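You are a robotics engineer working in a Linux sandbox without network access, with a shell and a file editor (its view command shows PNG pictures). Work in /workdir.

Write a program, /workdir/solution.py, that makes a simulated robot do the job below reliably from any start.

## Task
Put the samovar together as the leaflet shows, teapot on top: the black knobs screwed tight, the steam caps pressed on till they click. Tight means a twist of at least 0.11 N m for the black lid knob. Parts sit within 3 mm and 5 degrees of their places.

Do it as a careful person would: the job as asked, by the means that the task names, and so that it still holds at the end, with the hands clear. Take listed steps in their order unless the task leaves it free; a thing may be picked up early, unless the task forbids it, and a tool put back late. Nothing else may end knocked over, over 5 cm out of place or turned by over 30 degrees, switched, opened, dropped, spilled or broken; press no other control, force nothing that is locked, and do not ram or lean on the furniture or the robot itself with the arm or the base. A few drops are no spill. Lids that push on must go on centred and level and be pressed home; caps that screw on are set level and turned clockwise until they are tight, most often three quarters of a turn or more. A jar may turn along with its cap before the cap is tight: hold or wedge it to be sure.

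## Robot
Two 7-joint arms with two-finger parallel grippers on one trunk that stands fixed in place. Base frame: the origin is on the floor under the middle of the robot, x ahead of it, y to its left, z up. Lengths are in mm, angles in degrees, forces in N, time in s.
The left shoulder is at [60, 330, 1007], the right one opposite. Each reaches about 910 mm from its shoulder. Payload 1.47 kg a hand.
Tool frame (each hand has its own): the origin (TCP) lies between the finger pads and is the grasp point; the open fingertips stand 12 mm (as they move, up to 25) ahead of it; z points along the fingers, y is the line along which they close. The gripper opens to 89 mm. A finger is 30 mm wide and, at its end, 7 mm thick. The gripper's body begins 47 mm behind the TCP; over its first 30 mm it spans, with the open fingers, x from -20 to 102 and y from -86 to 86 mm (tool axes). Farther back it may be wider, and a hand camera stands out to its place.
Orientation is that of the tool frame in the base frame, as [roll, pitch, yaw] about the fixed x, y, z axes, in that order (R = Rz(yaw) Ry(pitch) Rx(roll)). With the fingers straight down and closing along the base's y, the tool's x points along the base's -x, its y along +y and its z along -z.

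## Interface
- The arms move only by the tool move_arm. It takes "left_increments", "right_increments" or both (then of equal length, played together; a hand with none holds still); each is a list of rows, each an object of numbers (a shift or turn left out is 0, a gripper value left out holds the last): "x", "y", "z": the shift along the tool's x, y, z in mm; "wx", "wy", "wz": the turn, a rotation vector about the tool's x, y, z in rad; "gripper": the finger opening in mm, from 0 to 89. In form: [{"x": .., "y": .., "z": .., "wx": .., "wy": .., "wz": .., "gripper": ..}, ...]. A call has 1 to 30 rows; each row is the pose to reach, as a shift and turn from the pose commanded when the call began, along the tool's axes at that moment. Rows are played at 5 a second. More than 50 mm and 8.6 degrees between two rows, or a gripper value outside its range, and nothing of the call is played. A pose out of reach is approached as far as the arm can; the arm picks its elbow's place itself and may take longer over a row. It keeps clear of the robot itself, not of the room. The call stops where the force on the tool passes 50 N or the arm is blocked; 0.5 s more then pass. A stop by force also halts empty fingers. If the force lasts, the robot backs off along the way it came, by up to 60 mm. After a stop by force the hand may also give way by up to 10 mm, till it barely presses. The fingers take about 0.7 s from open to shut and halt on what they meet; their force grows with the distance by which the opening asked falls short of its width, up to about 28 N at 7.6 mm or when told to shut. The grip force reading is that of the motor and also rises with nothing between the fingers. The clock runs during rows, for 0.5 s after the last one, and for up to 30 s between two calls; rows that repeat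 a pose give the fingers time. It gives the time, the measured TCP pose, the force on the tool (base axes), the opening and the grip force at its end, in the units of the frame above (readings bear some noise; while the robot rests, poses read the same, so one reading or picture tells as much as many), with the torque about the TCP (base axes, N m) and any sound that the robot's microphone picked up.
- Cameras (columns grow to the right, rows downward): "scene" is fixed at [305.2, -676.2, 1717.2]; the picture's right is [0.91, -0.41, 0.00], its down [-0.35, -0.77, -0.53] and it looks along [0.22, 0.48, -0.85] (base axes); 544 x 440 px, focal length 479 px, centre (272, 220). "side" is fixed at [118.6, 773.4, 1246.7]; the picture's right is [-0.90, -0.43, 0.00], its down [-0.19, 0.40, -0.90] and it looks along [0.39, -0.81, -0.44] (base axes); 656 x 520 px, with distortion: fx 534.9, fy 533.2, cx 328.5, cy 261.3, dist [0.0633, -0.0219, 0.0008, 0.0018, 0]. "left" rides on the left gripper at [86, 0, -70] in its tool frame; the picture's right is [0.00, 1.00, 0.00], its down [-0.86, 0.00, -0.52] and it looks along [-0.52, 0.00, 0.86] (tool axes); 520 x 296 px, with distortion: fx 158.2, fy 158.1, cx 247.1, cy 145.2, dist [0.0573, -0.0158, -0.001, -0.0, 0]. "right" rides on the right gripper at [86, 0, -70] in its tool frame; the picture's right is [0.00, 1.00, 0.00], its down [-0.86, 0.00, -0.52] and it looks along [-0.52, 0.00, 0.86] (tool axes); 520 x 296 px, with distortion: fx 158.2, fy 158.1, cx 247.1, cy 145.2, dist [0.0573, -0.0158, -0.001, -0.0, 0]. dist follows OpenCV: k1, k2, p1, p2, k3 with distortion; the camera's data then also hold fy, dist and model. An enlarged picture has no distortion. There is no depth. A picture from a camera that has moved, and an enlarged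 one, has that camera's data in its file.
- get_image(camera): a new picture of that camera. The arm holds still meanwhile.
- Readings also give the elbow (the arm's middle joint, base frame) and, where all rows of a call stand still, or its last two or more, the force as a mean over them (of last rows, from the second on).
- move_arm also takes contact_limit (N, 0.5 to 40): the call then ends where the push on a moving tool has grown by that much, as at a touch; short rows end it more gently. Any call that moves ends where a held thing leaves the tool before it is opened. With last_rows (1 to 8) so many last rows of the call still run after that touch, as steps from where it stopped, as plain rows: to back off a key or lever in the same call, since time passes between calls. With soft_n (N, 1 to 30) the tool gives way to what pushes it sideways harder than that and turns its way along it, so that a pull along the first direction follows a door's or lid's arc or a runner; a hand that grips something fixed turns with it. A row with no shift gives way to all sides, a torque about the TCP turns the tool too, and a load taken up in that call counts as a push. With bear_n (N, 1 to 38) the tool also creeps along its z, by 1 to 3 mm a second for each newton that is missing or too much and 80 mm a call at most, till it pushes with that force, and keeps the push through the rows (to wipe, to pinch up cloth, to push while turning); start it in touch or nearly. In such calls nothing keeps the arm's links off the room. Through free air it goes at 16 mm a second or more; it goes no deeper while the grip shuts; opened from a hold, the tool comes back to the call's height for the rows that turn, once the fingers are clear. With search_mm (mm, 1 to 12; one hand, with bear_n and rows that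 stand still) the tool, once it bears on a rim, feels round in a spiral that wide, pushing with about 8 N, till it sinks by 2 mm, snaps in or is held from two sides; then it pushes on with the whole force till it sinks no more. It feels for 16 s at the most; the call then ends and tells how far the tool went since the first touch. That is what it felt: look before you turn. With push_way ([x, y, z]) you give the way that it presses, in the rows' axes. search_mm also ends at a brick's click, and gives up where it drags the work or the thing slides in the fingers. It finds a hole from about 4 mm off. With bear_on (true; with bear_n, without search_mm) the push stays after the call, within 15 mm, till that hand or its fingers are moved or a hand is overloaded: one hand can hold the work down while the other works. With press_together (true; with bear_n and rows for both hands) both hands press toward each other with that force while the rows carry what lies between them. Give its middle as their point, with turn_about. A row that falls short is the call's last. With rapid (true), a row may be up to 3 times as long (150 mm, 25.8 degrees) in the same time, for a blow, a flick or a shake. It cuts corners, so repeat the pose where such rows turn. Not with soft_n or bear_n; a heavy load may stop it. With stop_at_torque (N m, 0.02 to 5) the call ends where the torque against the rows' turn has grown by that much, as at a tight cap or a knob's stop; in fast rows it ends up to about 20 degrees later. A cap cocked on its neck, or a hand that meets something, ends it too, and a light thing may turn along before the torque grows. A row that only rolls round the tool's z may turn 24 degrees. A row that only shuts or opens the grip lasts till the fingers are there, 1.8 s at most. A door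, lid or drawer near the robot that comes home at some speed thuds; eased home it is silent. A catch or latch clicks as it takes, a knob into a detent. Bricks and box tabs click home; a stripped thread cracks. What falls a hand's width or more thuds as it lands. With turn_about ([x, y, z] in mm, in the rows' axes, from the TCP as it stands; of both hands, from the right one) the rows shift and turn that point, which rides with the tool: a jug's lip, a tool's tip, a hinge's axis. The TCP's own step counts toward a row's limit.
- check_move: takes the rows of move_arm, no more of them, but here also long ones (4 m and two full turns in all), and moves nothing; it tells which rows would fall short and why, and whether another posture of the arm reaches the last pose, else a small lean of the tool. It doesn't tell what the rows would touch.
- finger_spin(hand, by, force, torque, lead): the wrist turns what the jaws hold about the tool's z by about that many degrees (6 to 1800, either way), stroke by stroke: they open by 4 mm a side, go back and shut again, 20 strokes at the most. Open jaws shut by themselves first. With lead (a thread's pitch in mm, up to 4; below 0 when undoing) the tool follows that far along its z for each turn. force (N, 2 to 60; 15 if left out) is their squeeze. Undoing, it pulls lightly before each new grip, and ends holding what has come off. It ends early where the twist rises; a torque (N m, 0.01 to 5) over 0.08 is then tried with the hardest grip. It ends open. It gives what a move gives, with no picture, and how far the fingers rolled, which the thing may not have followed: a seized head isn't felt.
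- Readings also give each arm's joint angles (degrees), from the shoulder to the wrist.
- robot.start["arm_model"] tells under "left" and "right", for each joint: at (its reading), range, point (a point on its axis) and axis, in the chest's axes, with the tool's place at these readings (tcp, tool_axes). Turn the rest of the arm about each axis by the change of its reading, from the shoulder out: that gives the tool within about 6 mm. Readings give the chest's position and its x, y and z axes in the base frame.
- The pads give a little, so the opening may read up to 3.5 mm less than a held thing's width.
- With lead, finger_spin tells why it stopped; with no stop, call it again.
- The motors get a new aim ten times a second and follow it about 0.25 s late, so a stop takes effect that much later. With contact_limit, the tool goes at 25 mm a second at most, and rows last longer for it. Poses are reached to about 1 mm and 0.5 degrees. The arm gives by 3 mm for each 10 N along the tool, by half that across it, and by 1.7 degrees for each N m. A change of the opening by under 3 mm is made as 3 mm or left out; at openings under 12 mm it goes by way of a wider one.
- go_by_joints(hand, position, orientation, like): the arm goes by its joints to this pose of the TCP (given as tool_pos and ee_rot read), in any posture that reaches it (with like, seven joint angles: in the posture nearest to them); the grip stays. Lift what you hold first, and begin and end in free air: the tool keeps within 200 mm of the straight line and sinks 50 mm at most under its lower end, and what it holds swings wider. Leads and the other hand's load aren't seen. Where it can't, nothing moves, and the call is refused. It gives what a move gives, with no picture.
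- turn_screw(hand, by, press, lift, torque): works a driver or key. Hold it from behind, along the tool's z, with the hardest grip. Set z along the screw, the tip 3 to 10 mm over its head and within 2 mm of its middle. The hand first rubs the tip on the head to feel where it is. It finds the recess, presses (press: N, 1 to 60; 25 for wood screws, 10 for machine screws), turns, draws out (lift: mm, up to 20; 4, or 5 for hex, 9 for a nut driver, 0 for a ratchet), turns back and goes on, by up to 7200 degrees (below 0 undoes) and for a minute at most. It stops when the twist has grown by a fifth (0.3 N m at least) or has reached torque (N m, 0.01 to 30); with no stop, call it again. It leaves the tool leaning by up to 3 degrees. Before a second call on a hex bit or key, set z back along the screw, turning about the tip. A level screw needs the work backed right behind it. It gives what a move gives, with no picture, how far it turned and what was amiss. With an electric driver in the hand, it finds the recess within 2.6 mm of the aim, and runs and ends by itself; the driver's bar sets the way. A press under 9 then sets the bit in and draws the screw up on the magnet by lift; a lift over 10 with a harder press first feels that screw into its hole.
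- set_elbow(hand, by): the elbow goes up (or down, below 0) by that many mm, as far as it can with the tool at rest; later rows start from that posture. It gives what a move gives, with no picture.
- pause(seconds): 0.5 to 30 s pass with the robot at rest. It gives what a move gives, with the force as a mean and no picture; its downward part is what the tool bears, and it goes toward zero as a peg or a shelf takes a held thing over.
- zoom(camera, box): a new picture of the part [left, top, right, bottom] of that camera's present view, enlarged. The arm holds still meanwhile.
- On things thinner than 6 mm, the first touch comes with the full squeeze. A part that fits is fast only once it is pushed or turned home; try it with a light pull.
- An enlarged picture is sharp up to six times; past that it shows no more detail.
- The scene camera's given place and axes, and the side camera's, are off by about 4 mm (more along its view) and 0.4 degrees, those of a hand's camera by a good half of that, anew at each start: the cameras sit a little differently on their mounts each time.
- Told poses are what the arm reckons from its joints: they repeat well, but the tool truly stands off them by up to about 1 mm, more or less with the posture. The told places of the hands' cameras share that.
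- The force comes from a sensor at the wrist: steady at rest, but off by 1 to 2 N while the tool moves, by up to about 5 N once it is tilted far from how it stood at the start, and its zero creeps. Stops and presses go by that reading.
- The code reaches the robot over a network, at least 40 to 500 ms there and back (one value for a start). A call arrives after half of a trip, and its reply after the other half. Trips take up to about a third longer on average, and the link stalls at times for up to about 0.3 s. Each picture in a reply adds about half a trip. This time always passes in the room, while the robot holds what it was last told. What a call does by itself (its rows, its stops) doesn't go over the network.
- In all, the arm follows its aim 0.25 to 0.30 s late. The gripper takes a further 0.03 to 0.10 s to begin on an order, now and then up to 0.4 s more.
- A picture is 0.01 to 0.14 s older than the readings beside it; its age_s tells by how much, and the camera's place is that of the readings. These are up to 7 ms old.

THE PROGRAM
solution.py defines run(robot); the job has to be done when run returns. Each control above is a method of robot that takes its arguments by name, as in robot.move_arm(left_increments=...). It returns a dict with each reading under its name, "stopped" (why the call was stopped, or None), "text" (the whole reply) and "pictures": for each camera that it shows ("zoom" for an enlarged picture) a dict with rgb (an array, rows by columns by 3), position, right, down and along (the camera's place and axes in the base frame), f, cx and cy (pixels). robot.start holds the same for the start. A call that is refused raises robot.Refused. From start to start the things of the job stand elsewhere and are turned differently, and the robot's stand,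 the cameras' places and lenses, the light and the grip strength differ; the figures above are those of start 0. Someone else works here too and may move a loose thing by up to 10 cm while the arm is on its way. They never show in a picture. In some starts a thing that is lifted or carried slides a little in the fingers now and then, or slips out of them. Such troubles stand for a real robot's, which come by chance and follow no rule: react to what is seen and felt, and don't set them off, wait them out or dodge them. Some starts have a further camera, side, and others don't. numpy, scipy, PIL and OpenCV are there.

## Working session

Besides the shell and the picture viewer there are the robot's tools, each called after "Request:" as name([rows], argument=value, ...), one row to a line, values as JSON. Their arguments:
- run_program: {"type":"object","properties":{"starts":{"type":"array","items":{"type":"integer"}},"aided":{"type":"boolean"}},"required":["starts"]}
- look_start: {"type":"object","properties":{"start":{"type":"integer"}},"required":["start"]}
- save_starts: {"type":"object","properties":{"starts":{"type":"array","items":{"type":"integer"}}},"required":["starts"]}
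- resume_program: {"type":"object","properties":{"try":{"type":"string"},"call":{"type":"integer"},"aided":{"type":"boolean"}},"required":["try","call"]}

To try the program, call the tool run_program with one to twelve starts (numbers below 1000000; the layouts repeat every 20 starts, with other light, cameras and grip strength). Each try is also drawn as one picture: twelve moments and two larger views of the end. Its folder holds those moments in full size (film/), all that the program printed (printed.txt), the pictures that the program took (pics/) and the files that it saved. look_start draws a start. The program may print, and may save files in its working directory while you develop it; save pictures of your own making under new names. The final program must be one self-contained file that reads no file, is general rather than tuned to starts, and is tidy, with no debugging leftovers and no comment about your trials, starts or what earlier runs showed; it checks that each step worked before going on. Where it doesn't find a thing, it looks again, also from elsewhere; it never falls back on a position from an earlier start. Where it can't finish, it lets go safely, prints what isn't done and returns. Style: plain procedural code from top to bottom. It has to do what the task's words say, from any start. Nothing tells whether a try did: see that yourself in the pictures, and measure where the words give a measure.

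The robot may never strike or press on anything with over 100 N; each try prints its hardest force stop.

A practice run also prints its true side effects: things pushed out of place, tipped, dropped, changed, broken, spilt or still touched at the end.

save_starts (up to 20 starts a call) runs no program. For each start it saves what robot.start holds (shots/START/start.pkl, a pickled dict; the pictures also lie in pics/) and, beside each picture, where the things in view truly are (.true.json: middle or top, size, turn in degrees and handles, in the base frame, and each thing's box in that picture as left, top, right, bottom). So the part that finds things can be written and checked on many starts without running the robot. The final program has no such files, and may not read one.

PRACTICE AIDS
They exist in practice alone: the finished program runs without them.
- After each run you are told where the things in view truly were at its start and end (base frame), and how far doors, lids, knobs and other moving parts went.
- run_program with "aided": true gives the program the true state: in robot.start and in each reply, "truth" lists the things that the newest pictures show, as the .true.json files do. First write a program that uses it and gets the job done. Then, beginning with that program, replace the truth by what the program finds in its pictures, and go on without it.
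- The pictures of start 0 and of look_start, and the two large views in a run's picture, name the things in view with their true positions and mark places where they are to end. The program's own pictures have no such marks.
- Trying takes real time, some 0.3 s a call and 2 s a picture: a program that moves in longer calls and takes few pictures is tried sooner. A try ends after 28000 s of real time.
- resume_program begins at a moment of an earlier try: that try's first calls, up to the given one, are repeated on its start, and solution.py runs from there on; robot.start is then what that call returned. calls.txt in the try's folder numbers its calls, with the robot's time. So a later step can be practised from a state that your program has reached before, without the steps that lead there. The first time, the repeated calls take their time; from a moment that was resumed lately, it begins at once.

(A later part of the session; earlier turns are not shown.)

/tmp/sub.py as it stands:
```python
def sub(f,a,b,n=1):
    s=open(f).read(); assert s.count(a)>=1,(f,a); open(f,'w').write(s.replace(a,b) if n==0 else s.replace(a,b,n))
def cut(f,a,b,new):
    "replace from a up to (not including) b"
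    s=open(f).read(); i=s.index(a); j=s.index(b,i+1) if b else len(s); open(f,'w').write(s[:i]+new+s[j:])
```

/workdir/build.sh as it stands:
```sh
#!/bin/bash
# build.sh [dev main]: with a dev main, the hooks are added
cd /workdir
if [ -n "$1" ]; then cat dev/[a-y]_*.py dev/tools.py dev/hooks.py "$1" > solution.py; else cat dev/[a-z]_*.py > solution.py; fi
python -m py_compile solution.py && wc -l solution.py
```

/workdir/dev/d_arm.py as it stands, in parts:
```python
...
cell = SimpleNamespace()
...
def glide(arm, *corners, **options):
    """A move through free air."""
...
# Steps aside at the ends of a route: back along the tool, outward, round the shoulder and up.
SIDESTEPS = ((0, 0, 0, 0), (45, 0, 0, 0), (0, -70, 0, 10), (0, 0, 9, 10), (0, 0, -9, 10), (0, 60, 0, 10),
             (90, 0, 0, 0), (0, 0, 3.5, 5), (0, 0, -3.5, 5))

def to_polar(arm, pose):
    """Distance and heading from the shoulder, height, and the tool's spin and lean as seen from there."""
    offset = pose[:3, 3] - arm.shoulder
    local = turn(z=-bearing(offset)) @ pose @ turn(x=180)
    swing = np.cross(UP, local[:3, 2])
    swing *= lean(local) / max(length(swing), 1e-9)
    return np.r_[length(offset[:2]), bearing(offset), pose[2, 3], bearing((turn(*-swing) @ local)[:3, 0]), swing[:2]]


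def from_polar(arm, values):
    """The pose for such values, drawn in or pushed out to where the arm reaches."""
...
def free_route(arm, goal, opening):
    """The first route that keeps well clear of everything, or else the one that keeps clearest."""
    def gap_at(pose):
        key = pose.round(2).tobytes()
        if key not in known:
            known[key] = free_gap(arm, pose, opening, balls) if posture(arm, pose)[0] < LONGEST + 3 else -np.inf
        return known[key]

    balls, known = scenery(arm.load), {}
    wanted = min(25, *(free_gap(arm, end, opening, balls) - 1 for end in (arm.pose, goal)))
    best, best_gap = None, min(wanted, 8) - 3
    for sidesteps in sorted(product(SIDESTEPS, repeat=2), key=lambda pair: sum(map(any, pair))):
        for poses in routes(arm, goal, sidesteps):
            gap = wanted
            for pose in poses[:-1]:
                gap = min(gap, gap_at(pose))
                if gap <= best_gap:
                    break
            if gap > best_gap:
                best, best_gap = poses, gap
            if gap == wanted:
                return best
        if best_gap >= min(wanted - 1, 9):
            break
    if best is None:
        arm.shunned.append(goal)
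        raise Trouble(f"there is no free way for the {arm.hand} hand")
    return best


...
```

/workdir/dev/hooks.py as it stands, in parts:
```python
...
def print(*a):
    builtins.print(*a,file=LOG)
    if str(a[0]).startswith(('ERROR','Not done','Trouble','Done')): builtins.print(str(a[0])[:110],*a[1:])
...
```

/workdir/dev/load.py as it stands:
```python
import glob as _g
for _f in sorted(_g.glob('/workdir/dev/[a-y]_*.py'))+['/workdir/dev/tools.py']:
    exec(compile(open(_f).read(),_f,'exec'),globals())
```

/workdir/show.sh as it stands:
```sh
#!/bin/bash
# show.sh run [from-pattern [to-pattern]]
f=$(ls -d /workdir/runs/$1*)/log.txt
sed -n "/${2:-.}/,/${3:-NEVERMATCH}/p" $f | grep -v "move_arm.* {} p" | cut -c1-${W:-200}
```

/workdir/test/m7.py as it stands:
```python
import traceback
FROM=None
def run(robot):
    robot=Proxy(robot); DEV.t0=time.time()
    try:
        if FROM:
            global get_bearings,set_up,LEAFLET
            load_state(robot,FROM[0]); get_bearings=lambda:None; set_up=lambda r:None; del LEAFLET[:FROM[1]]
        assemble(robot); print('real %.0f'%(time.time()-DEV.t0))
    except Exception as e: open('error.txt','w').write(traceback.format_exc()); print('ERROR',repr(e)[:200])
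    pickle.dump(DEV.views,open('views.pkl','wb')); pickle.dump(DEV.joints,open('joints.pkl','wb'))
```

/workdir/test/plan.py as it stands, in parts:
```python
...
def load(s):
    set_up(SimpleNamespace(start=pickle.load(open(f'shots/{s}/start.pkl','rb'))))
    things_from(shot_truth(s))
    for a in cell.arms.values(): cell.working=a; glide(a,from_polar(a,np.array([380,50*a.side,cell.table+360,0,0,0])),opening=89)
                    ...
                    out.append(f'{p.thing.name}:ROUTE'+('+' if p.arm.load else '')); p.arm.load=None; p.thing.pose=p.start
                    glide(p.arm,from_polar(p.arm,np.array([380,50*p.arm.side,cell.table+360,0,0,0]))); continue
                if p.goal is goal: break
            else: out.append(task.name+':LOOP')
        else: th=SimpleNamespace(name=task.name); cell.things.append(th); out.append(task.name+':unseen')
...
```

```bash
cd /workdir; python - <<'E'
exec(open('/tmp/sub.py').read())
cut('dev/d_arm.py','SIDESTEPS = ','def to_polar','''SIDESTEPS = ((0, 0, 0, 0), (45, 0, 0, 35), (0, -70, 0, 10), (0, 0, 9, 10), (0, 0, -9, 10), (0, 60, 0, 10),
             (60, 0, 0, 0), (0, 0, 3.5, 5), (0, 0, -3.5, 5))


''')
sub('dev/d_arm.py','best, best_gap = None, min(wanted, 8) - 3','best, best_gap = None, min(wanted, 4) - 3')
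sub('dev/d_arm.py','if best_gap >= min(wanted - 1, 9):','if best_gap >= min(wanted - 2, 9):')
sub('test/plan.py',"glide(p.arm,from_polar(p.arm,np.array([380,50*p.arm.side,cell.table+360,0,0,0]))); continue","glide(p.arm,from_polar(p.arm,np.array([380,50*p.arm.side,cell.table+360,0,0,0])))\n                    if sum('ROUTE' in o for o in out)>1: break\n                    continue")
E
export OMP_NUM_THREADS=1; (N=2 timeout 570 python test/plan.py 2 16 18 19 9 10 11 12 14 15 13 > /tmp/a.txt 2>&1 &  SEED=1 N=2 timeout 570 python test/plan.py $(seq 0 19)  > /tmp/b.txt 2>&1; wait); cat /tmp/a.txt /tmp/b.txt | cut -c1-200
```

```text
2 [495.  40.] pan:r0->-80,-428 | gap 12 slowest 2s all 6s
16 [595. -60.] pan:r24->-220,-8 | gap 8 slowest 2s all 6s
18 [545.  90.] pan:r24->-220,-8 | gap 5 slowest 2s all 7s
19 [545.  40.] teapot:r0->-143,-361 pan:r0->0,-168 | gap 12 slowest 1s all 11s
9 [ 595. -110.] teapot:r0->-136,-341 | gap 12 slowest 5s all 13s
10 [495. -60.] pan:r-12->20,-168 | gap 21 slowest 1s all 4s
11 [445. -60.] pan:r-12->0,-168 | gap 15 slowest 0s all 3s
12 [445. -10.] pan:r-12->0,-168 | gap 15 slowest 1s all 4s
14 [595. -60.] teapot lid:r0->-108,-136 pan:r24->20,-188 | gap 15 slowest 0s all 7s
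15 [495. -60.] pan:r-12->0,-168 | gap 21 slowest 1s all 4s
13 [595.  40.] pan:r12->-120,-428 | gap 13 slowest 2s all 6s
0 [645. -60.] plug:NONE strainer:r0->-137,-258 pan:r12->0,-208 | gap 5 slowest 0s all 85s
1 [545. -60.] plug:NONE pan:r-12->20,-168 | gap 22 slowest 1s all 76s
2 [495.  40.] pan:r-12->40,-148 | gap 15 slowest 1s all 4s
3 [495. -60.] pan:r-12->0,-168 | gap 13 slowest 3s all 6s
4 [545.  90.] pan:r0->0,-168 | gap 11 slowest 1s all 4s
5 [545. -10.] pan:r-12->0,-168 | gap 22 slowest 1s all 4s
6 [545.  40.] teapot:r0->-121,-323 | gap 15 slowest 1s all 10s
7 [445. -10.] teapot:r-24->-155,-357 teapot lid:l-8->-98,-102 pan:r-12->0,-168 | gap 7 slowest 1s all 19s
8 [545. -10.] strainer:r0->-96,-322 | gap 13 slowest 0s all 5s
9 [ 595. -110.] teapot:r0->-79,-425 | gap 11 slowest 4s all 15s
10 [495. -60.]  | gap 13 slowest 0s all 3s
11 [445. -60.] pan:l0->0,-168 | gap 15 slowest 0s all 3s
12 [445. -10.] pan:r-12->-20,-148 | gap 11 slowest 1s all 4s
13 [595.  40.] pan:r0->0,-168 | gap 7 slowest 1s all 4s
14 [595. -60.] teapot lid:r0->-106,-109 pan:r24->20,-188 | gap -4 slowest 0s all 9s
15 [495. -60.] pan:r-12->0,-168 | gap 21 slowest 1s all 4s
16 [595. -60.] tube:r0->-120,-183 teapot:r0->-209,-425 | gap 9 slowest 1s all 15s
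17 [445.  40.] strainer:r-16->-100,-392 | gap 14 slowest 0s all 5s
18 [545.  90.] basket:l0->-28,147 pan:r12->0,-208 | gap 14 slowest 1s all 59s
19 [545.  40.] teapot:r0->-116,-426 pan:r-12->0,-168 | gap -1 slowest 1s all 12s
```

```bash
cd /workdir; ./build.sh test/m7.py; export OMP_NUM_THREADS=1; (SEED=2 nohup python test/plan.py $(seq 0 19) > /tmp/c.txt 2>&1 &)
```

```text
2080 solution.py
```

Request:
run_program(starts=[42,43,44,45,46,47,48,50,51,52,54,55])

```text
start 42: the program ran to its end; ended at 934 s after 454 calls; force stops 0; side effects: none; picture: runs/020_start42/film.png
truly, at the start (base frame, mm): ash pan middle [510.0, -173.0, 749.0], turned -81.0 degrees; samovar tap plug middle [444.0, -397.0, 769.0], turned -26.0 degrees; copper fire tube middle [313.0, 331.0, 812.0], turned -76.0 degrees; charcoal basket middle [681.0, 127.0, 796.0], turned 132.0 degrees; brass samovar lid middle [507.0, 252.0, 755.0], turned 17.0 degrees; brass teapot crown middle [488.0, 516.0, 765.0], turned -90.0 degrees; green teapot middle [337.0, -267.0, 771.0], turned 0.0 degrees; tea strainer middle [500.0, -328.0, 762.0], turned -82.0 degrees; green teapot lid middle [282.0, -32.0, 755.0], turned -87.0 degrees; black lid knob middle [283.0, 188.0, 753.0], turned -175.0 degrees; black lid knob middle [356.0, 434.0, 753.0], turned 7.0 degrees; copper steam cap middle [395.0, 234.0, 748.0], turned 43.0 degrees; copper steam cap middle [664.0, 315.0, 748.0], turned 50.0 degrees; brass samovar boiler middle [458.0, 40.0, 827.0], turned -90.0 degrees; samovar leaflet middle [694.0, -290.0, 873.0], turned -90.0 degrees
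truly, at the end (base frame, mm): ash pan middle [495.0, 6.0, 762.0], turned -90.0 degrees; samovar tap plug middle [387.0, 40.0, 845.0], turned -90.0 degrees; copper fire tube middle [495.0, 40.0, 883.0], turned -68.0 degrees; charcoal basket middle [495.0, 40.0, 911.0], turned 139.0 degrees; brass samovar lid middle [495.0, 40.0, 923.0], turned -91.0 degrees; brass teapot crown middle [494.0, 40.0, 963.0], turned 118.0 degrees; green teapot middle [494.0, 40.0, 1005.0], turned -90.0 degrees; tea strainer middle [494.0, 39.0, 1025.0], turned -44.0 degrees; green teapot lid middle [494.0, 38.0, 1055.0], turned -38.0 degrees; black lid knob middle [494.0, -8.0, 933.0], turned 166.0 degrees; black lid knob middle [495.0, 88.0, 933.0], turned 79.0 degrees; copper steam cap middle [543.0, 39.0, 927.0], turned 38.0 degrees; copper steam cap middle [447.0, 40.0, 927.0], turned -141.0 degrees; foil-wrapped kebab middle [285.0, -850.0, 755.0], turned -6.0 degrees
Done: the samovar is put together.

start 43: the program ran to its end; ended at 1243 s after 595 calls; force stops 0; side effects: none; picture: runs/020_start43/film.png
truly, at the start (base frame, mm): ash pan middle [480.0, -336.0, 749.0], turned 170.0 degrees; samovar tap plug middle [502.0, -451.0, 769.0], turned 29.0 degrees; copper fire tube middle [525.0, 389.0, 812.0], turned -17.0 degrees; charcoal basket middle [669.0, 134.0, 796.0], turned 70.0 degrees; brass samovar lid middle [356.0, 197.0, 755.0], turned -88.0 degrees; brass teapot crown middle [621.0, 290.0, 765.0], turned 11.0 degrees; green teapot middle [306.0, -420.0, 771.0], turned 40.0 degrees; tea strainer middle [441.0, -520.0, 762.0], turned -7.0 degrees; green teapot lid middle [299.0, -101.0, 755.0], turned -2.0 degrees; black lid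 knob middle [664.0, 64.0, 753.0], turned -133.0 degrees; black lid knob middle [573.0, 194.0, 753.0], turned 113.0 degrees; copper steam cap middle [601.0, 365.0, 748.0], turned -99.0 degrees; copper steam cap middle [272.0, 35.0, 748.0], turned 14.0 degrees; brass samovar boiler middle [458.0, -60.0, 827.0], turned -90.0 degrees; samovar leaflet middle [694.0, -390.0, 873.0], turned -90.0 degrees
truly, at the end (base frame, mm): ash pan middle [494.0, -95.0, 762.0], turned -90.0 degrees; samovar tap plug middle [387.0, -60.0, 845.0], turned -90.0 degrees; copper fire tube middle [495.0, -60.0, 882.0], turned -13.0 degrees; charcoal basket middle [494.0, -60.0, 911.0], turned 30.0 degrees; brass samovar lid middle [495.0, -60.0, 923.0], turned 91.0 degrees; brass teapot crown middle [494.0, -60.0, 963.0], turned -175.0 degrees; green teapot middle [494.0, -59.0, 1005.0], turned -89.0 degrees; tea strainer middle [494.0, -60.0, 1025.0], turned -94.0 degrees; green teapot lid middle [495.0, -60.0, 1055.0], turned -161.0 degrees; black lid knob middle [495.0, -108.0, 933.0], turned 151.0 degrees; black lid knob middle [494.0, -12.0, 933.0], turned 178.0 degrees; copper steam cap middle [543.0, -60.0, 927.0], turned -14.0 degrees; copper steam cap middle [447.0, -60.0, 927.0], turned -158.0 degrees
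Trouble with the ash pan: stopped in row 11 (right hand): the held thing left the tool
Trouble with the teapot crown: stopped in row 16 (left hand): the held thing left the tool
Trouble with the tea strainer: it is not where it was
Trouble with the teapot lid: stopped in row 4 (right hand): the held thing left the tool
Done: the samovar is put together.

start 44: the program ran to its end; ended at 994 s after 429 calls; force stops 0; side effects: none; picture: runs/020_start44/film.png
truly, at the start (base frame, mm): ash pan middle [549.0, -111.0, 749.0], turned -62.0 degrees; samovar tap plug middle [317.0, 35.0, 769.0], turned 50.0 degrees; copper fire tube middle [604.0, 305.0, 812.0], turned -66.0 degrees; charcoal basket middle [604.0, 226.0, 796.0], turned 1.0 degrees; brass samovar lid middle [395.0, 288.0, 755.0], turned 93.0 degrees; brass teapot crown middle [486.0, 505.0, 765.0], turned -2.0 degrees; green teapot middle [502.0, -341.0, 771.0], turned -153.0 degrees; tea strainer middle [328.0, -179.0, 762.0], turned 160.0 degrees; green teapot lid middle [689.0, 116.0, 755.0], turned -114.0 degrees; black lid knob middle [573.0, 405.0, 753.0], turned 10.0 degrees; black lid knob middle [297.0, -82.0, 753.0], turned -18.0 degrees; copper steam cap middle [327.0, 434.0, 748.0], turned 135.0 degrees; copper steam cap middle [341.0, 145.0, 748.0], turned 19.0 degrees; brass samovar boiler middle [508.0, 90.0, 827.0], turned -90.0 degrees
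truly, at the end (base frame, mm): ash pan middle [544.0, 55.0, 762.0], turned -90.0 degrees; samovar tap plug middle [437.0, 90.0, 845.0], turned 89.0 degrees; copper fire tube middle [545.0, 90.0, 882.0], turned -75.0 degrees; charcoal basket middle [545.0, 90.0, 911.0], turned -20.0 degrees; brass samovar lid middle [545.0, 89.0, 923.0], turned 91.0 degrees; brass teapot crown middle [545.0, 89.0, 963.0], turned 4.0 degrees; green teapot middle [545.0, 90.0, 1005.0], turned -90.0 degrees; tea strainer middle [546.0, 90.0, 1025.0], turned 164.0 degrees; green teapot lid middle [546.0, 91.0, 1055.0], turned 15.0 degrees; black lid knob middle [546.0, 41.0, 933.0], turned -70.0 degrees; black lid knob middle [544.0, 137.0, 933.0], turned 47.0 degrees; copper steam cap middle [497.0, 88.0, 927.0], turned -63.0 degrees; copper steam cap middle [593.0, 91.0, 927.0], turned 85.0 degrees; foil-wrapped kebab middle [335.0, -800.0, 755.0], turned -6.0 degrees
Done: the samovar is put together.

start 45: the program ran to its end; ended at 999 s after 502 calls; force stops 0; side effects: none; picture: runs/020_start45/film.png
truly, at the start (base frame, mm): ash pan middle [559.0, -261.0, 749.0], turned -96.0 degrees; samovar tap plug middle [356.0, 137.0, 769.0], turned 40.0 degrees; copper fire tube middle [546.0, 332.0, 812.0], turned -97.0 degrees; charcoal basket middle [350.0, 330.0, 796.0], turned -82.0 degrees; brass samovar lid middle [507.0, 204.0, 755.0], turned -115.0 degrees; brass teapot crown middle [524.0, 500.0, 765.0], turned -177.0 degrees; green teapot middle [411.0, -322.0, 771.0], turned -87.0 degrees; tea strainer middle [541.0, -391.0, 762.0], turned -65.0 degrees; green teapot lid middle [320.0, -284.0, 755.0], turned 0.0 degrees; black lid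 knob middle [362.0, -66.0, 753.0], turned -2.0 degrees; black lid knob middle [426.0, 410.0, 753.0], turned -79.0 degrees; copper steam cap middle [313.0, 278.0, 748.0], turned 54.0 degrees; copper steam cap middle [304.0, 385.0, 748.0], turned 11.0 degrees; brass samovar boiler middle [508.0, -10.0, 827.0], turned -90.0 degrees
truly, at the end (base frame, mm): ash pan middle [545.0, -45.0, 762.0], turned -90.0 degrees; samovar tap plug middle [437.0, -10.0, 845.0], turned -90.0 degrees; copper fire tube middle [545.0, -10.0, 882.0], turned -153.0 degrees; charcoal basket middle [546.0, -10.0, 911.0], turned 106.0 degrees; brass samovar lid middle [546.0, -10.0, 923.0], turned -90.0 degrees; brass teapot crown middle [546.0, -10.0, 963.0], turned -177.0 degrees; green teapot middle [547.0, -10.0, 1005.0], turned -90.0 degrees; tea strainer middle [547.0, -11.0, 1025.0], turned -30.0 degrees; green teapot lid middle [548.0, -11.0, 1055.0], turned 156.0 degrees; black lid knob middle [546.0, 38.0, 933.0], turned -87.0 degrees; black lid knob middle [546.0, -58.0, 933.0], turned 113.0 degrees; copper steam cap middle [594.0, -10.0, 927.0], turned -173.0 degrees; copper steam cap middle [498.0, -10.0, 927.0], turned 180.0 degrees; foil-wrapped kebab middle [335.0, -900.0, 755.0], turned -6.0 degrees
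Trouble with the tea strainer: it is not where it was
Done: the samovar is put together.

start 46: the program ran to its end; ended at 957 s after 447 calls; force stops 0; side effects: none; picture: runs/020_start46/film.png
truly, at the start (base frame, mm): ash pan middle [580.0, -233.0, 749.0], turned -89.0 degrees; samovar tap plug middle [508.0, -128.0, 769.0], turned 96.0 degrees; copper fire tube middle [653.0, 217.0, 812.0], turned 113.0 degrees; charcoal basket middle [467.0, 344.0, 796.0], turned 100.0 degrees; brass samovar lid middle [490.0, 224.0, 755.0], turned 1.0 degrees; brass teapot crown middle [591.0, 374.0, 765.0], turned -38.0 degrees; green teapot middle [448.0, -283.0, 771.0], turned 120.0 degrees; tea strainer middle [519.0, -426.0, 762.0], turned 135.0 degrees; green teapot lid middle [347.0, 123.0, 755.0], turned -109.0 degrees; black lid knob middle [378.0, 505.0, 753.0], turned 90.0 degrees; black lid knob middle [471.0, 419.0, 753.0], turned 72.0 degrees; copper steam cap middle [430.0, 455.0, 748.0], turned -94.0 degrees; copper steam cap middle [564.0, 506.0, 748.0], turned -102.0 degrees; brass samovar boiler middle [508.0, 40.0, 827.0], turned -90.0 degrees
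truly, at the end (base frame, mm): ash pan middle [546.0, 5.0, 762.0], turned -90.0 degrees; samovar tap plug middle [437.0, 40.0, 845.0], turned -90.0 degrees; copper fire tube middle [545.0, 40.0, 883.0], turned 106.0 degrees; charcoal basket middle [546.0, 40.0, 911.0], turned 102.0 degrees; brass samovar lid middle [546.0, 40.0, 923.0], turned -89.0 degrees; brass teapot crown middle [546.0, 40.0, 963.0], turned -35.0 degrees; green teapot middle [545.0, 40.0, 1005.0], turned -90.0 degrees; tea strainer middle [545.0, 40.0, 1025.0], turned 180.0 degrees; green teapot lid middle [545.0, 40.0, 1055.0], turned 139.0 degrees; black lid knob middle [547.0, -8.0, 933.0], turned 6.0 degrees; black lid knob middle [545.0, 88.0, 933.0], turned 178.0 degrees; copper steam cap middle [594.0, 40.0, 927.0], turned -179.0 degrees; copper steam cap middle [498.0, 39.0, 927.0], turned 95.0 degrees; foil-wrapped kebab middle [335.0, -850.0, 755.0], turned -6.0 degrees
Done: the samovar is put together.

start 47: the program ran to its end; ended at 1519 s after 641 calls; force stops 0; side effects: none; picture: runs/020_start47/film.png
truly, at the start (base frame, mm): ash pan middle [421.0, -353.0, 749.0], turned 92.0 degrees; samovar tap plug middle [345.0, -197.0, 769.0], turned 115.0 degrees; copper fire tube middle [629.0, 64.0, 812.0], turned -144.0 degrees; charcoal basket middle [522.0, 168.0, 796.0], turned 101.0 degrees; brass samovar lid middle [276.0, 212.0, 755.0], turned 158.0 degrees; brass teapot crown middle [396.0, 379.0, 765.0], turned -37.0 degrees; green teapot middle [303.0, -376.0, 771.0], turned 94.0 degrees; tea strainer middle [239.0, -235.0, 762.0], turned 58.0 degrees; green teapot lid middle [476.0, -174.0, 755.0], turned 87.0 degrees; black lid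 knob middle [401.0, 149.0, 753.0], turned 145.0 degrees; black lid knob middle [219.0, -43.0, 753.0], turned 101.0 degrees; copper steam cap middle [212.0, 357.0, 748.0], turned -174.0 degrees; copper steam cap middle [306.0, 325.0, 748.0], turned 111.0 degrees; brass samovar boiler middle [408.0, -10.0, 827.0], turned -90.0 degrees; samovar leaflet middle [639.0, -339.0, 873.0], turned -91.0 degrees
truly, at the end (base frame, mm): ash pan middle [446.0, -45.0, 762.0], turned -90.0 degrees; samovar tap plug middle [337.0, -10.0, 845.0], turned -91.0 degrees; copper fire tube middle [445.0, -9.0, 882.0], turned -147.0 degrees; charcoal basket middle [445.0, -10.0, 911.0], turned 105.0 degrees; brass samovar lid middle [446.0, -9.0, 923.0], turned 90.0 degrees; brass teapot crown middle [446.0, -9.0, 963.0], turned -46.0 degrees; green teapot middle [446.0, -8.0, 1005.0], turned -90.0 degrees; tea strainer middle [447.0, -9.0, 1025.0], turned -7.0 degrees; green teapot lid middle [447.0, -9.0, 1055.0], turned 107.0 degrees; black lid knob middle [446.0, 39.0, 933.0], turned 173.0 degrees; black lid knob middle [446.0, -57.0, 933.0], turned -29.0 degrees; copper steam cap middle [398.0, -9.0, 927.0], turned 51.0 degrees; copper steam cap middle [494.0, -9.0, 927.0], turned -122.0 degrees; foil-wrapped kebab middle [235.0, -900.0, 755.0], turned -6.0 degrees
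Trouble with the ash pan: stopped in row 2 (right hand): the held thing left the tool
Trouble with the steam cap: the right hand fell short
Trouble with the tea strainer: stopped in row 14 (left hand): the held thing left the tool
Trouble with the tea strainer: it is not where it was
Done: the samovar is put together.

start 48: the program ran to its end; ended at 1070 s after 455 calls; force stops 0; side effects: none; picture: runs/020_start48/film.png
truly, at the start (base frame, mm): ash pan middle [571.0, -236.0, 749.0], turned -87.0 degrees; samovar tap plug middle [307.0, -52.0, 769.0], turned 48.0 degrees; copper fire tube middle [528.0, 425.0, 812.0], turned -60.0 degrees; charcoal basket middle [766.0, 243.0, 796.0], turned -88.0 degrees; brass samovar lid middle [466.0, 198.0, 755.0], turned 153.0 degrees; brass teapot crown middle [412.0, 416.0, 765.0], turned -125.0 degrees; green teapot middle [409.0, -371.0, 771.0], turned 8.0 degrees; tea strainer middle [561.0, -369.0, 762.0], turned -24.0 degrees; green teapot lid middle [417.0, -177.0, 755.0], turned -80.0 degrees; black lid knob middle [427.0, -286.0, 753.0], turned -85.0 degrees; black lid knob middle [621.0, 251.0, 753.0], turned 123.0 degrees; copper steam cap middle [348.0, 312.0, 748.0], turned 26.0 degrees; copper steam cap middle [302.0, 337.0, 748.0], turned -34.0 degrees; brass samovar boiler middle [508.0, -10.0, 827.0], turned -90.0 degrees; samovar leaflet middle [743.0, -358.0, 873.0], turned -88.0 degrees
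truly, at the end (base frame, mm): ash pan middle [546.0, -44.0, 762.0], turned -90.0 degrees; samovar tap plug middle [437.0, -10.0, 845.0], turned -90.0 degrees; copper fire tube middle [545.0, -10.0, 883.0], turned -123.0 degrees; charcoal basket middle [545.0, -11.0, 911.0], turned -75.0 degrees; brass samovar lid middle [545.0, -11.0, 923.0], turned 91.0 degrees; brass teapot crown middle [545.0, -11.0, 963.0], turned 122.0 degrees; green teapot middle [545.0, -10.0, 1005.0], turned -90.0 degrees; tea strainer middle [545.0, -9.0, 1025.0], turned 2.0 degrees; green teapot lid middle [546.0, -9.0, 1055.0], turned -133.0 degrees; black lid knob middle [544.0, 37.0, 933.0], turned -78.0 degrees; black lid knob middle [546.0, -59.0, 933.0], turned 44.0 degrees; copper steam cap middle [593.0, -10.0, 927.0], turned -98.0 degrees; copper steam cap middle [497.0, -11.0, 927.0], turned 153.0 degrees; foil-wrapped kebab middle [335.0, -900.0, 755.0], turned -6.0 degrees
Done: the samovar is put together.

start 50: the program ran to its end; ended at 958 s after 461 calls; force stops 0; side effects: none; picture: runs/020_start50/film.png
truly, at the start (base frame, mm): ash pan middle [498.0, -351.0, 749.0], turned -76.0 degrees; samovar tap plug middle [258.0, -134.0, 769.0], turned -92.0 degrees; copper fire tube middle [313.0, 287.0, 812.0], turned -29.0 degrees; charcoal basket middle [295.0, 147.0, 796.0], turned -86.0 degrees; brass samovar lid middle [420.0, 120.0, 755.0], turned -90.0 degrees; brass teapot crown middle [555.0, 344.0, 765.0], turned -156.0 degrees; green teapot middle [332.0, -417.0, 771.0], turned 27.0 degrees; tea strainer middle [508.0, -505.0, 762.0], turned 32.0 degrees; green teapot lid middle [423.0, -214.0, 755.0], turned 66.0 degrees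; black lid knob middle [454.0, 220.0, 753.0], turned -111.0 degrees; black lid knob middle [576.0, 194.0, 753.0], turned 98.0 degrees; copper steam cap middle [323.0, 207.0, 748.0], turned -80.0 degrees; copper steam cap middle [317.0, 23.0, 748.0], turned 126.0 degrees; brass samovar boiler middle [458.0, -60.0, 827.0], turned -90.0 degrees; samovar leaflet middle [692.0, -277.0, 873.0], turned -91.0 degrees
truly, at the end (base frame, mm): ash pan middle [495.0, -95.0, 762.0], turned -90.0 degrees; samovar tap plug middle [387.0, -60.0, 845.0], turned -90.0 degrees; copper fire tube middle [495.0, -60.0, 883.0], turned -144.0 degrees; charcoal basket middle [495.0, -61.0, 911.0], turned 30.0 degrees; brass samovar lid middle [494.0, -61.0, 923.0], turned 90.0 degrees; brass teapot crown middle [494.0, -61.0, 963.0], turned 68.0 degrees; green teapot middle [494.0, -61.0, 1005.0], turned -89.0 degrees; tea strainer middle [495.0, -61.0, 1025.0], turned 112.0 degrees; green teapot lid middle [495.0, -61.0, 1055.0], turned 148.0 degrees; black lid knob middle [494.0, -13.0, 933.0], turned -13.0 degrees; black lid knob middle [494.0, -109.0, 933.0], turned 20.0 degrees; copper steam cap middle [542.0, -61.0, 927.0], turned -17.0 degrees; copper steam cap middle [446.0, -61.0, 927.0], turned -60.0 degrees
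Done: the samovar is put together.

start 51: the program ran to its end; ended at 1156 s after 532 calls; force stops 0; side effects: none; picture: runs/020_start51/film.png
truly, at the start (base frame, mm): ash pan middle [383.0, -258.0, 749.0], turned -124.0 degrees; samovar tap plug middle [254.0, -2.0, 769.0], turned 126.0 degrees; copper fire tube middle [422.0, 276.0, 812.0], turned -88.0 degrees; charcoal basket middle [212.0, 149.0, 796.0], turned -51.0 degrees; brass samovar lid middle [300.0, 409.0, 755.0], turned 115.0 degrees; brass teapot crown middle [623.0, 84.0, 765.0], turned -53.0 degrees; green teapot middle [355.0, -444.0, 771.0], turned -75.0 degrees; tea strainer middle [477.0, -526.0, 762.0], turned 0.0 degrees; green teapot lid middle [611.0, -105.0, 755.0], turned 141.0 degrees; black lid knob middle [322.0, 226.0, 753.0], turned -153.0 degrees; black lid knob middle [391.0, 199.0, 753.0], turned -54.0 degrees; copper steam cap middle [214.0, -152.0, 748.0], turned -51.0 degrees; copper steam cap middle [530.0, 130.0, 748.0], turned 77.0 degrees; brass samovar boiler middle [408.0, -60.0, 827.0], turned -90.0 degrees
truly, at the end (base frame, mm): ash pan middle [444.0, -95.0, 762.0], turned -90.0 degrees; samovar tap plug middle [337.0, -60.0, 845.0], turned 89.0 degrees; copper fire tube middle [445.0, -60.0, 883.0], turned -79.0 degrees; charcoal basket middle [445.0, -60.0, 911.0], turned -137.0 degrees; brass samovar lid middle [446.0, -60.0, 923.0], turned 91.0 degrees; brass teapot crown middle [445.0, -61.0, 963.0], turned -45.0 degrees; green teapot middle [446.0, -60.0, 1005.0], turned -90.0 degrees; tea strainer middle [447.0, -60.0, 1025.0], turned 95.0 degrees; green teapot lid middle [447.0, -60.0, 1055.0], turned -159.0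 degrees; black lid knob middle [446.0, -108.0, 933.0], turned 25.0 degrees; black lid knob middle [445.0, -12.0, 933.0], turned 71.0 degrees; copper steam cap middle [398.0, -61.0, 927.0], turned -38.0 degrees; copper steam cap middle [494.0, -60.0, 927.0], turned 78.0 degrees
Trouble with the steam cap: it is not where it was
Trouble with the teapot: stopped in row 8 (right hand): the held thing left the tool
Done: the samovar is put together.

start 52: the program ran to its end; ended at 1070 s after 555 calls; force stops 0; side effects: none; picture: runs/020_start52/film.png
truly, at the start (base frame, mm): ash pan middle [429.0, -241.0, 749.0], turned -93.0 degrees; samovar tap plug middle [499.0, -239.0, 769.0], turned 57.0 degrees; copper fire tube middle [294.0, 354.0, 812.0], turned 78.0 degrees; charcoal basket middle [282.0, 435.0, 796.0], turned -122.0 degrees; brass samovar lid middle [421.0, 245.0, 755.0], turned -88.0 degrees; brass teapot crown middle [625.0, 110.0, 765.0], turned -113.0 degrees; green teapot middle [319.0, -288.0, 771.0], turned -94.0 degrees; tea strainer middle [475.0, -452.0, 762.0], turned 90.0 degrees; green teapot lid middle [242.0, -11.0, 755.0], turned -124.0 degrees; black lid knob middle [499.0, 123.0, 753.0], turned -13.0 degrees; black lid knob middle [282.0, 291.0, 753.0], turned -100.0 degrees; copper steam cap middle [280.0, 148.0, 748.0], turned 70.0 degrees; copper steam cap middle [335.0, 127.0, 748.0], turned -12.0 degrees; brass samovar boiler middle [408.0, -10.0, 827.0], turned -90.0 degrees; samovar leaflet middle [638.0, -339.0, 873.0], turned -88.0 degrees
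truly, at the end (base frame, mm): ash pan middle [445.0, -45.0, 762.0], turned -90.0 degrees; samovar tap plug middle [337.0, -9.0, 845.0], turned -90.0 degrees; copper fire tube middle [445.0, -10.0, 883.0], turned 78.0 degrees; charcoal basket middle [445.0, -10.0, 911.0], turned -84.0 degrees; brass samovar lid middle [446.0, -10.0, 923.0], turned -88.0 degrees; brass teapot crown middle [446.0, -11.0, 963.0], turned -111.0 degrees; green teapot middle [446.0, -10.0, 1005.0], turned -90.0 degrees; tea strainer middle [446.0, -11.0, 1025.0], turned 166.0 degrees; green teapot lid middle [446.0, -11.0, 1055.0], turned -82.0 degrees; black lid knob middle [445.0, 38.0, 933.0], turned 48.0 degrees; black lid knob middle [447.0, -58.0, 933.0], turned -176.0 degrees; copper steam cap middle [494.0, -9.0, 927.0], turned 134.0 degrees; copper steam cap middle [398.0, -11.0, 927.0], turned 166.0 degrees; foil-wrapped kebab middle [235.0, -900.0, 755.0], turned -6.0 degrees
Done: the samovar is put together.

start 54: the program ran to its end; ended at 106 s after 38 calls; force stops 0; side effects: none; picture: runs/020_start54/film.png
truly, at the start (base frame, mm): ash pan middle [559.0, -353.0, 749.0], turned -172.0 degrees; samovar tap plug middle [398.0, -85.0, 769.0], turned 47.0 degrees; copper fire tube middle [724.0, -55.0, 812.0], turned 125.0 degrees; charcoal basket middle [555.0, 406.0, 796.0], turned -87.0 degrees; brass samovar lid middle [499.0, 160.0, 755.0], turned -178.0 degrees; brass teapot crown middle [651.0, 148.0, 765.0], turned 66.0 degrees; green teapot middle [414.0, -384.0, 771.0], turned -84.0 degrees; tea strainer middle [516.0, -444.0, 762.0], turned -91.0 degrees; green teapot lid middle [626.0, -256.0, 755.0], turned -93.0 degrees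; black lid knob middle [383.0, 173.0, 753.0], turned -155.0 degrees; black lid knob middle [353.0, 318.0, 753.0], turned -108.0 degrees; copper steam cap middle [619.0, 350.0, 748.0], turned 94.0 degrees; copper steam cap middle [423.0, 349.0, 748.0], turned -124.0 degrees; brass samovar boiler middle [558.0, -60.0, 827.0], turned -90.0 degrees
truly, at the end (base frame, mm): ash pan middle [559.0, -353.0, 749.0], turned -172.0 degrees; samovar tap plug middle [398.0, -85.0, 769.0], turned 47.0 degrees; copper fire tube middle [724.0, -55.0, 812.0], turned 125.0 degrees; charcoal basket middle [555.0, 406.0, 796.0], turned -87.0 degrees; brass samovar lid middle [499.0, 160.0, 755.0], turned -178.0 degrees; brass teapot crown middle [651.0, 148.0, 765.0], turned 66.0 degrees; green teapot middle [414.0, -384.0, 771.0], turned -84.0 degrees; tea strainer middle [516.0, -444.0, 762.0], turned -91.0 degrees; green teapot lid middle [626.0, -256.0, 755.0], turned -93.0 degrees; black lid knob middle [383.0, 173.0, 753.0], turned -155.0 degrees; black lid knob middle [353.0, 318.0, 753.0], turned -108.0 degrees; copper steam cap middle [619.0, 350.0, 748.0], turned 94.0 degrees; copper steam cap middle [423.0, 349.0, 748.0], turned -124.0 degrees
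Trouble: the robot refused a move: it found no way there; nothing moved
Not done: tap plug, ash pan, fire tube, charcoal basket, samovar lid, lid knob, lid knob, steam cap, steam cap

start 55: the program ran to its end; ended at 1105 s after 537 calls; force stops 0; side effects: none; picture: runs/020_start55/film.png
truly, at the start (base frame, mm): ash pan middle [498.0, -316.0, 749.0], turned -109.0 degrees; samovar tap plug middle [269.0, -116.0, 769.0], turned 3.0 degrees; copper fire tube middle [356.0, 289.0, 812.0], turned 133.0 degrees; charcoal basket middle [298.0, 81.0, 796.0], turned 98.0 degrees; brass samovar lid middle [635.0, 141.0, 755.0], turned 155.0 degrees; brass teapot crown middle [550.0, 303.0, 765.0], turned -23.0 degrees; green teapot middle [340.0, -312.0, 771.0], turned -160.0 degrees; tea strainer middle [509.0, -479.0, 762.0], turned -30.0 degrees; green teapot lid middle [412.0, -540.0, 755.0], turned 60.0 degrees; black lid knob middle [297.0, 354.0, 753.0], turned 78.0 degrees; black lid knob middle [424.0, 260.0, 753.0], turned -135.0 degrees; copper steam cap middle [393.0, 86.0, 748.0], turned 117.0 degrees; copper steam cap middle [427.0, 387.0, 748.0], turned -54.0 degrees; brass samovar boiler middle [458.0, -60.0, 827.0], turned -90.0 degrees; samovar leaflet middle [694.0, -390.0, 873.0], turned -90.0 degrees
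truly, at the end (base frame, mm): ash pan middle [496.0, -91.0, 762.0], turned -89.0 degrees; samovar tap plug middle [388.0, -58.0, 845.0], turned -89.0 degrees; copper fire tube middle [495.0, -56.0, 882.0], turned -89.0 degrees; charcoal basket middle [496.0, -56.0, 911.0], turned 156.0 degrees; brass samovar lid middle [495.0, -56.0, 923.0], turned 92.0 degrees; brass teapot crown middle [494.0, -55.0, 963.0], turned -115.0 degrees; green teapot middle [495.0, -55.0, 1005.0], turned -89.0 degrees; tea strainer middle [494.0, -54.0, 1025.0], turned -123.0 degrees; green teapot lid middle [494.0, -53.0, 1055.0], turned 128.0 degrees; black lid knob middle [494.0, -8.0, 933.0], turned 173.0 degrees; black lid knob middle [497.0, -104.0, 933.0], turned -12.0 degrees; copper steam cap middle [447.0, -57.0, 927.0], turned -70.0 degrees; copper steam cap middle [543.0, -54.0, 927.0], turned -146.0 degrees
Trouble with the lid knob: it is not where it was
Done: the samovar is put together.
```

```bash
cd /workdir; ls runs/020_start54 | grep -v fit; cat runs/020_start54/printed.txt | cut -c1-300 | head; W=220 ./show.sh 020_start54 | tail; tail -5 runs/020_start54/calls.txt | cut -c1-400; python - <<'E'
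import pickle,numpy as np
J=pickle.load(open('runs/020_start54/joints.pkl','rb'))
for j in J[-8:]: print(j[0],j[1],j[2],j[3],j[4],j[5])
E
cat /tmp/c.txt | cut -c1-200
```

```text
calls.txt
film
film.png
joints.pkl
log.txt
pics
printed.txt
solution.py
views.pkl
Trouble: the robot refused a move: it found no way there; nothing moved
Not done: tap plug, ash pan, fire tube, charcoal basket, samovar lid, lid knob, lid knob, steam cap, steam cap
    #3 t11 go_by_joints right n0 {'hand': 'right', 'position': [304.1, -620.5, 1100.8], 'orientation': [180.0, 0.200000000000013, -49.800000000000004], 'like': [-50, -25, 0, 115, 0, 88, 0]} p[304.6, -620.7, 1100.2] F[0.1
  look_for leaflet 8 False [680.3 -390.9 740.0 | az -2.2 lean 0.0] L0 10s
  look_for boiler 8 False [593.9 -56.2 740.0 | az 0.4 lean 0.0] L0 59s
  fit_mount 7 views share 0.82 [-0.73 -1.36  3.58 -0.07 -0.08 -0.2 ] [595.1 -59.8 740.1 | az 0.0 lean 0.0]
Trouble: the robot refused a move: it found no way there; nothing moved
Not done: tap plug, ash pan, fire tube, charcoal basket, samovar lid, lid knob, lid knob, steam cap, steam cap, teapot crown, teapot, tea strainer, teapot lid
real 235
33 77.7 s zoom
34 80.5 s move_arm
35 80.8 s zoom
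36 102.4 s move_arm
37 105.8 s move_arm
24 move_arm right [587.8, -35.7, 1001.0] [-180.0, -29.9, -72.9] [18.6, 41.9, 39.1, 61.1, -49.6, 101.9, 123.8]
26 move_arm right [589.3, -54.8, 1059.3] [-179.8, 7.8, -23.1] [-4.5, 43.1, 59.2, 55.3, -29.1, 100.5, 65.1]
28 move_arm right [567.0, -70.0, 998.0] [-179.8, -35.1, 27.0] [-63.0, 23.6, 93.5, 124.8, -50.1, 27.9, 35.4]
30 move_arm right [583.0, -90.1, 1120.5] [-179.8, 0.2, 72.3] [-12.3, 40.7, 73.9, 56.6, -40.4, 105.8, -28.3]
32 move_arm right [565.3, -9.4, 1040.9] [-179.9, 25.1, 122.1] [4.6, 44.0, 68.3, 66.7, -62.3, 105.4, -62.3]
34 move_arm right [597.6, -57.3, 1016.2] [179.9, -1.2, 167.1] [-16.5, 54.0, 83.8, 69.0, -53.1, 97.8, -114.0]
36 move_arm right [493.1, -497.0, 1068.4] [-179.6, -0.4, 31.4] [-104.8, 33.7, 105.2, 101.7, -31.9, 88.4, -27.1]
37 move_arm right [305.0, -621.4, 1100.3] [-179.8, -0.1, -50.0] [-154.2, 39.3, 128.3, 112.0, -29.8, 94.1, 28.9]
0 [645. -60.] pan:r-12->0,-168 | gap 12 slowest 1s all 39s
1 [545. -60.] teapot:r-16->-211,-327 | gap 11 slowest 4s all 71s
2 [495.  40.] teapot:r-16->-177,-250 pan:r-12->0,-168 | gap 13 slowest 12s all 154s
3 [495. -60.] pan:r12->0,-208 | gap 11 slowest 6s all 270s
4 [545.  90.] pan:r24->-220,-8 | gap 4 slowest 174s all 328s
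5 [545. -10.] strainer:r0->46,-472 pan:r-12->0,-168 | gap 15 slowest 3s all 87s
6 [545.  40.] teapot:r0->-106,-321 | gap 13 slowest 2s all 53s
7 [445. -10.] teapot lid:r-8->-102,-197 pan:r-12->0,-168 | gap 8 slowest 1s all 65s
8 [545. -10.] strainer:r0->40,-456 | gap 14 slowest 1s all 48s
9 [ 595. -110.] teapot:r0->-133,-358 pan:r-12->0,-168 | gap 5 slowest 6s all 76s
10 [495. -60.] teapot:r0->-156,-488 strainer:r0->68,-491 teapot lid:r-32->-83,-96 | gap 10 slowest 3s all 76s
11 [445. -60.] teapot:r-16->-122,-358 pan:l0->0,-168 | gap 10 slowest 3s all 69s
12 [445. -10.] teapot:r-24->-143,-273 | gap 14 slowest 2s all 77s
13 [595.  40.] teapot:r0->-174,-343 pan:r12->0,-208 | gap 8 slowest 2s all 87s
14 [595. -60.] teapot lid:r0->-113,-215 pan:r24->-20,-188 | gap 12 slowest 8s all 70s
15 [495. -60.] teapot:r-16->-151,-318 pan:r-12->0,-168 | gap 10 slowest 2s all 66s
16 [595. -60.] teapot:r0->-77,-546 strainer:r0->14,-517 | gap 11 slowest 2s all 60s
17 [445.  40.] strainer:r-8->-77,-490 teapot lid:r8->-104,-167 | gap 11 slowest 3s all 62s
18 [545.  90.] pan:NONE | gap 6 slowest 2s all 77s
19 [545.  40.] teapot:r0->-136,-365 | gap 8 slowest 2s all 57s
```

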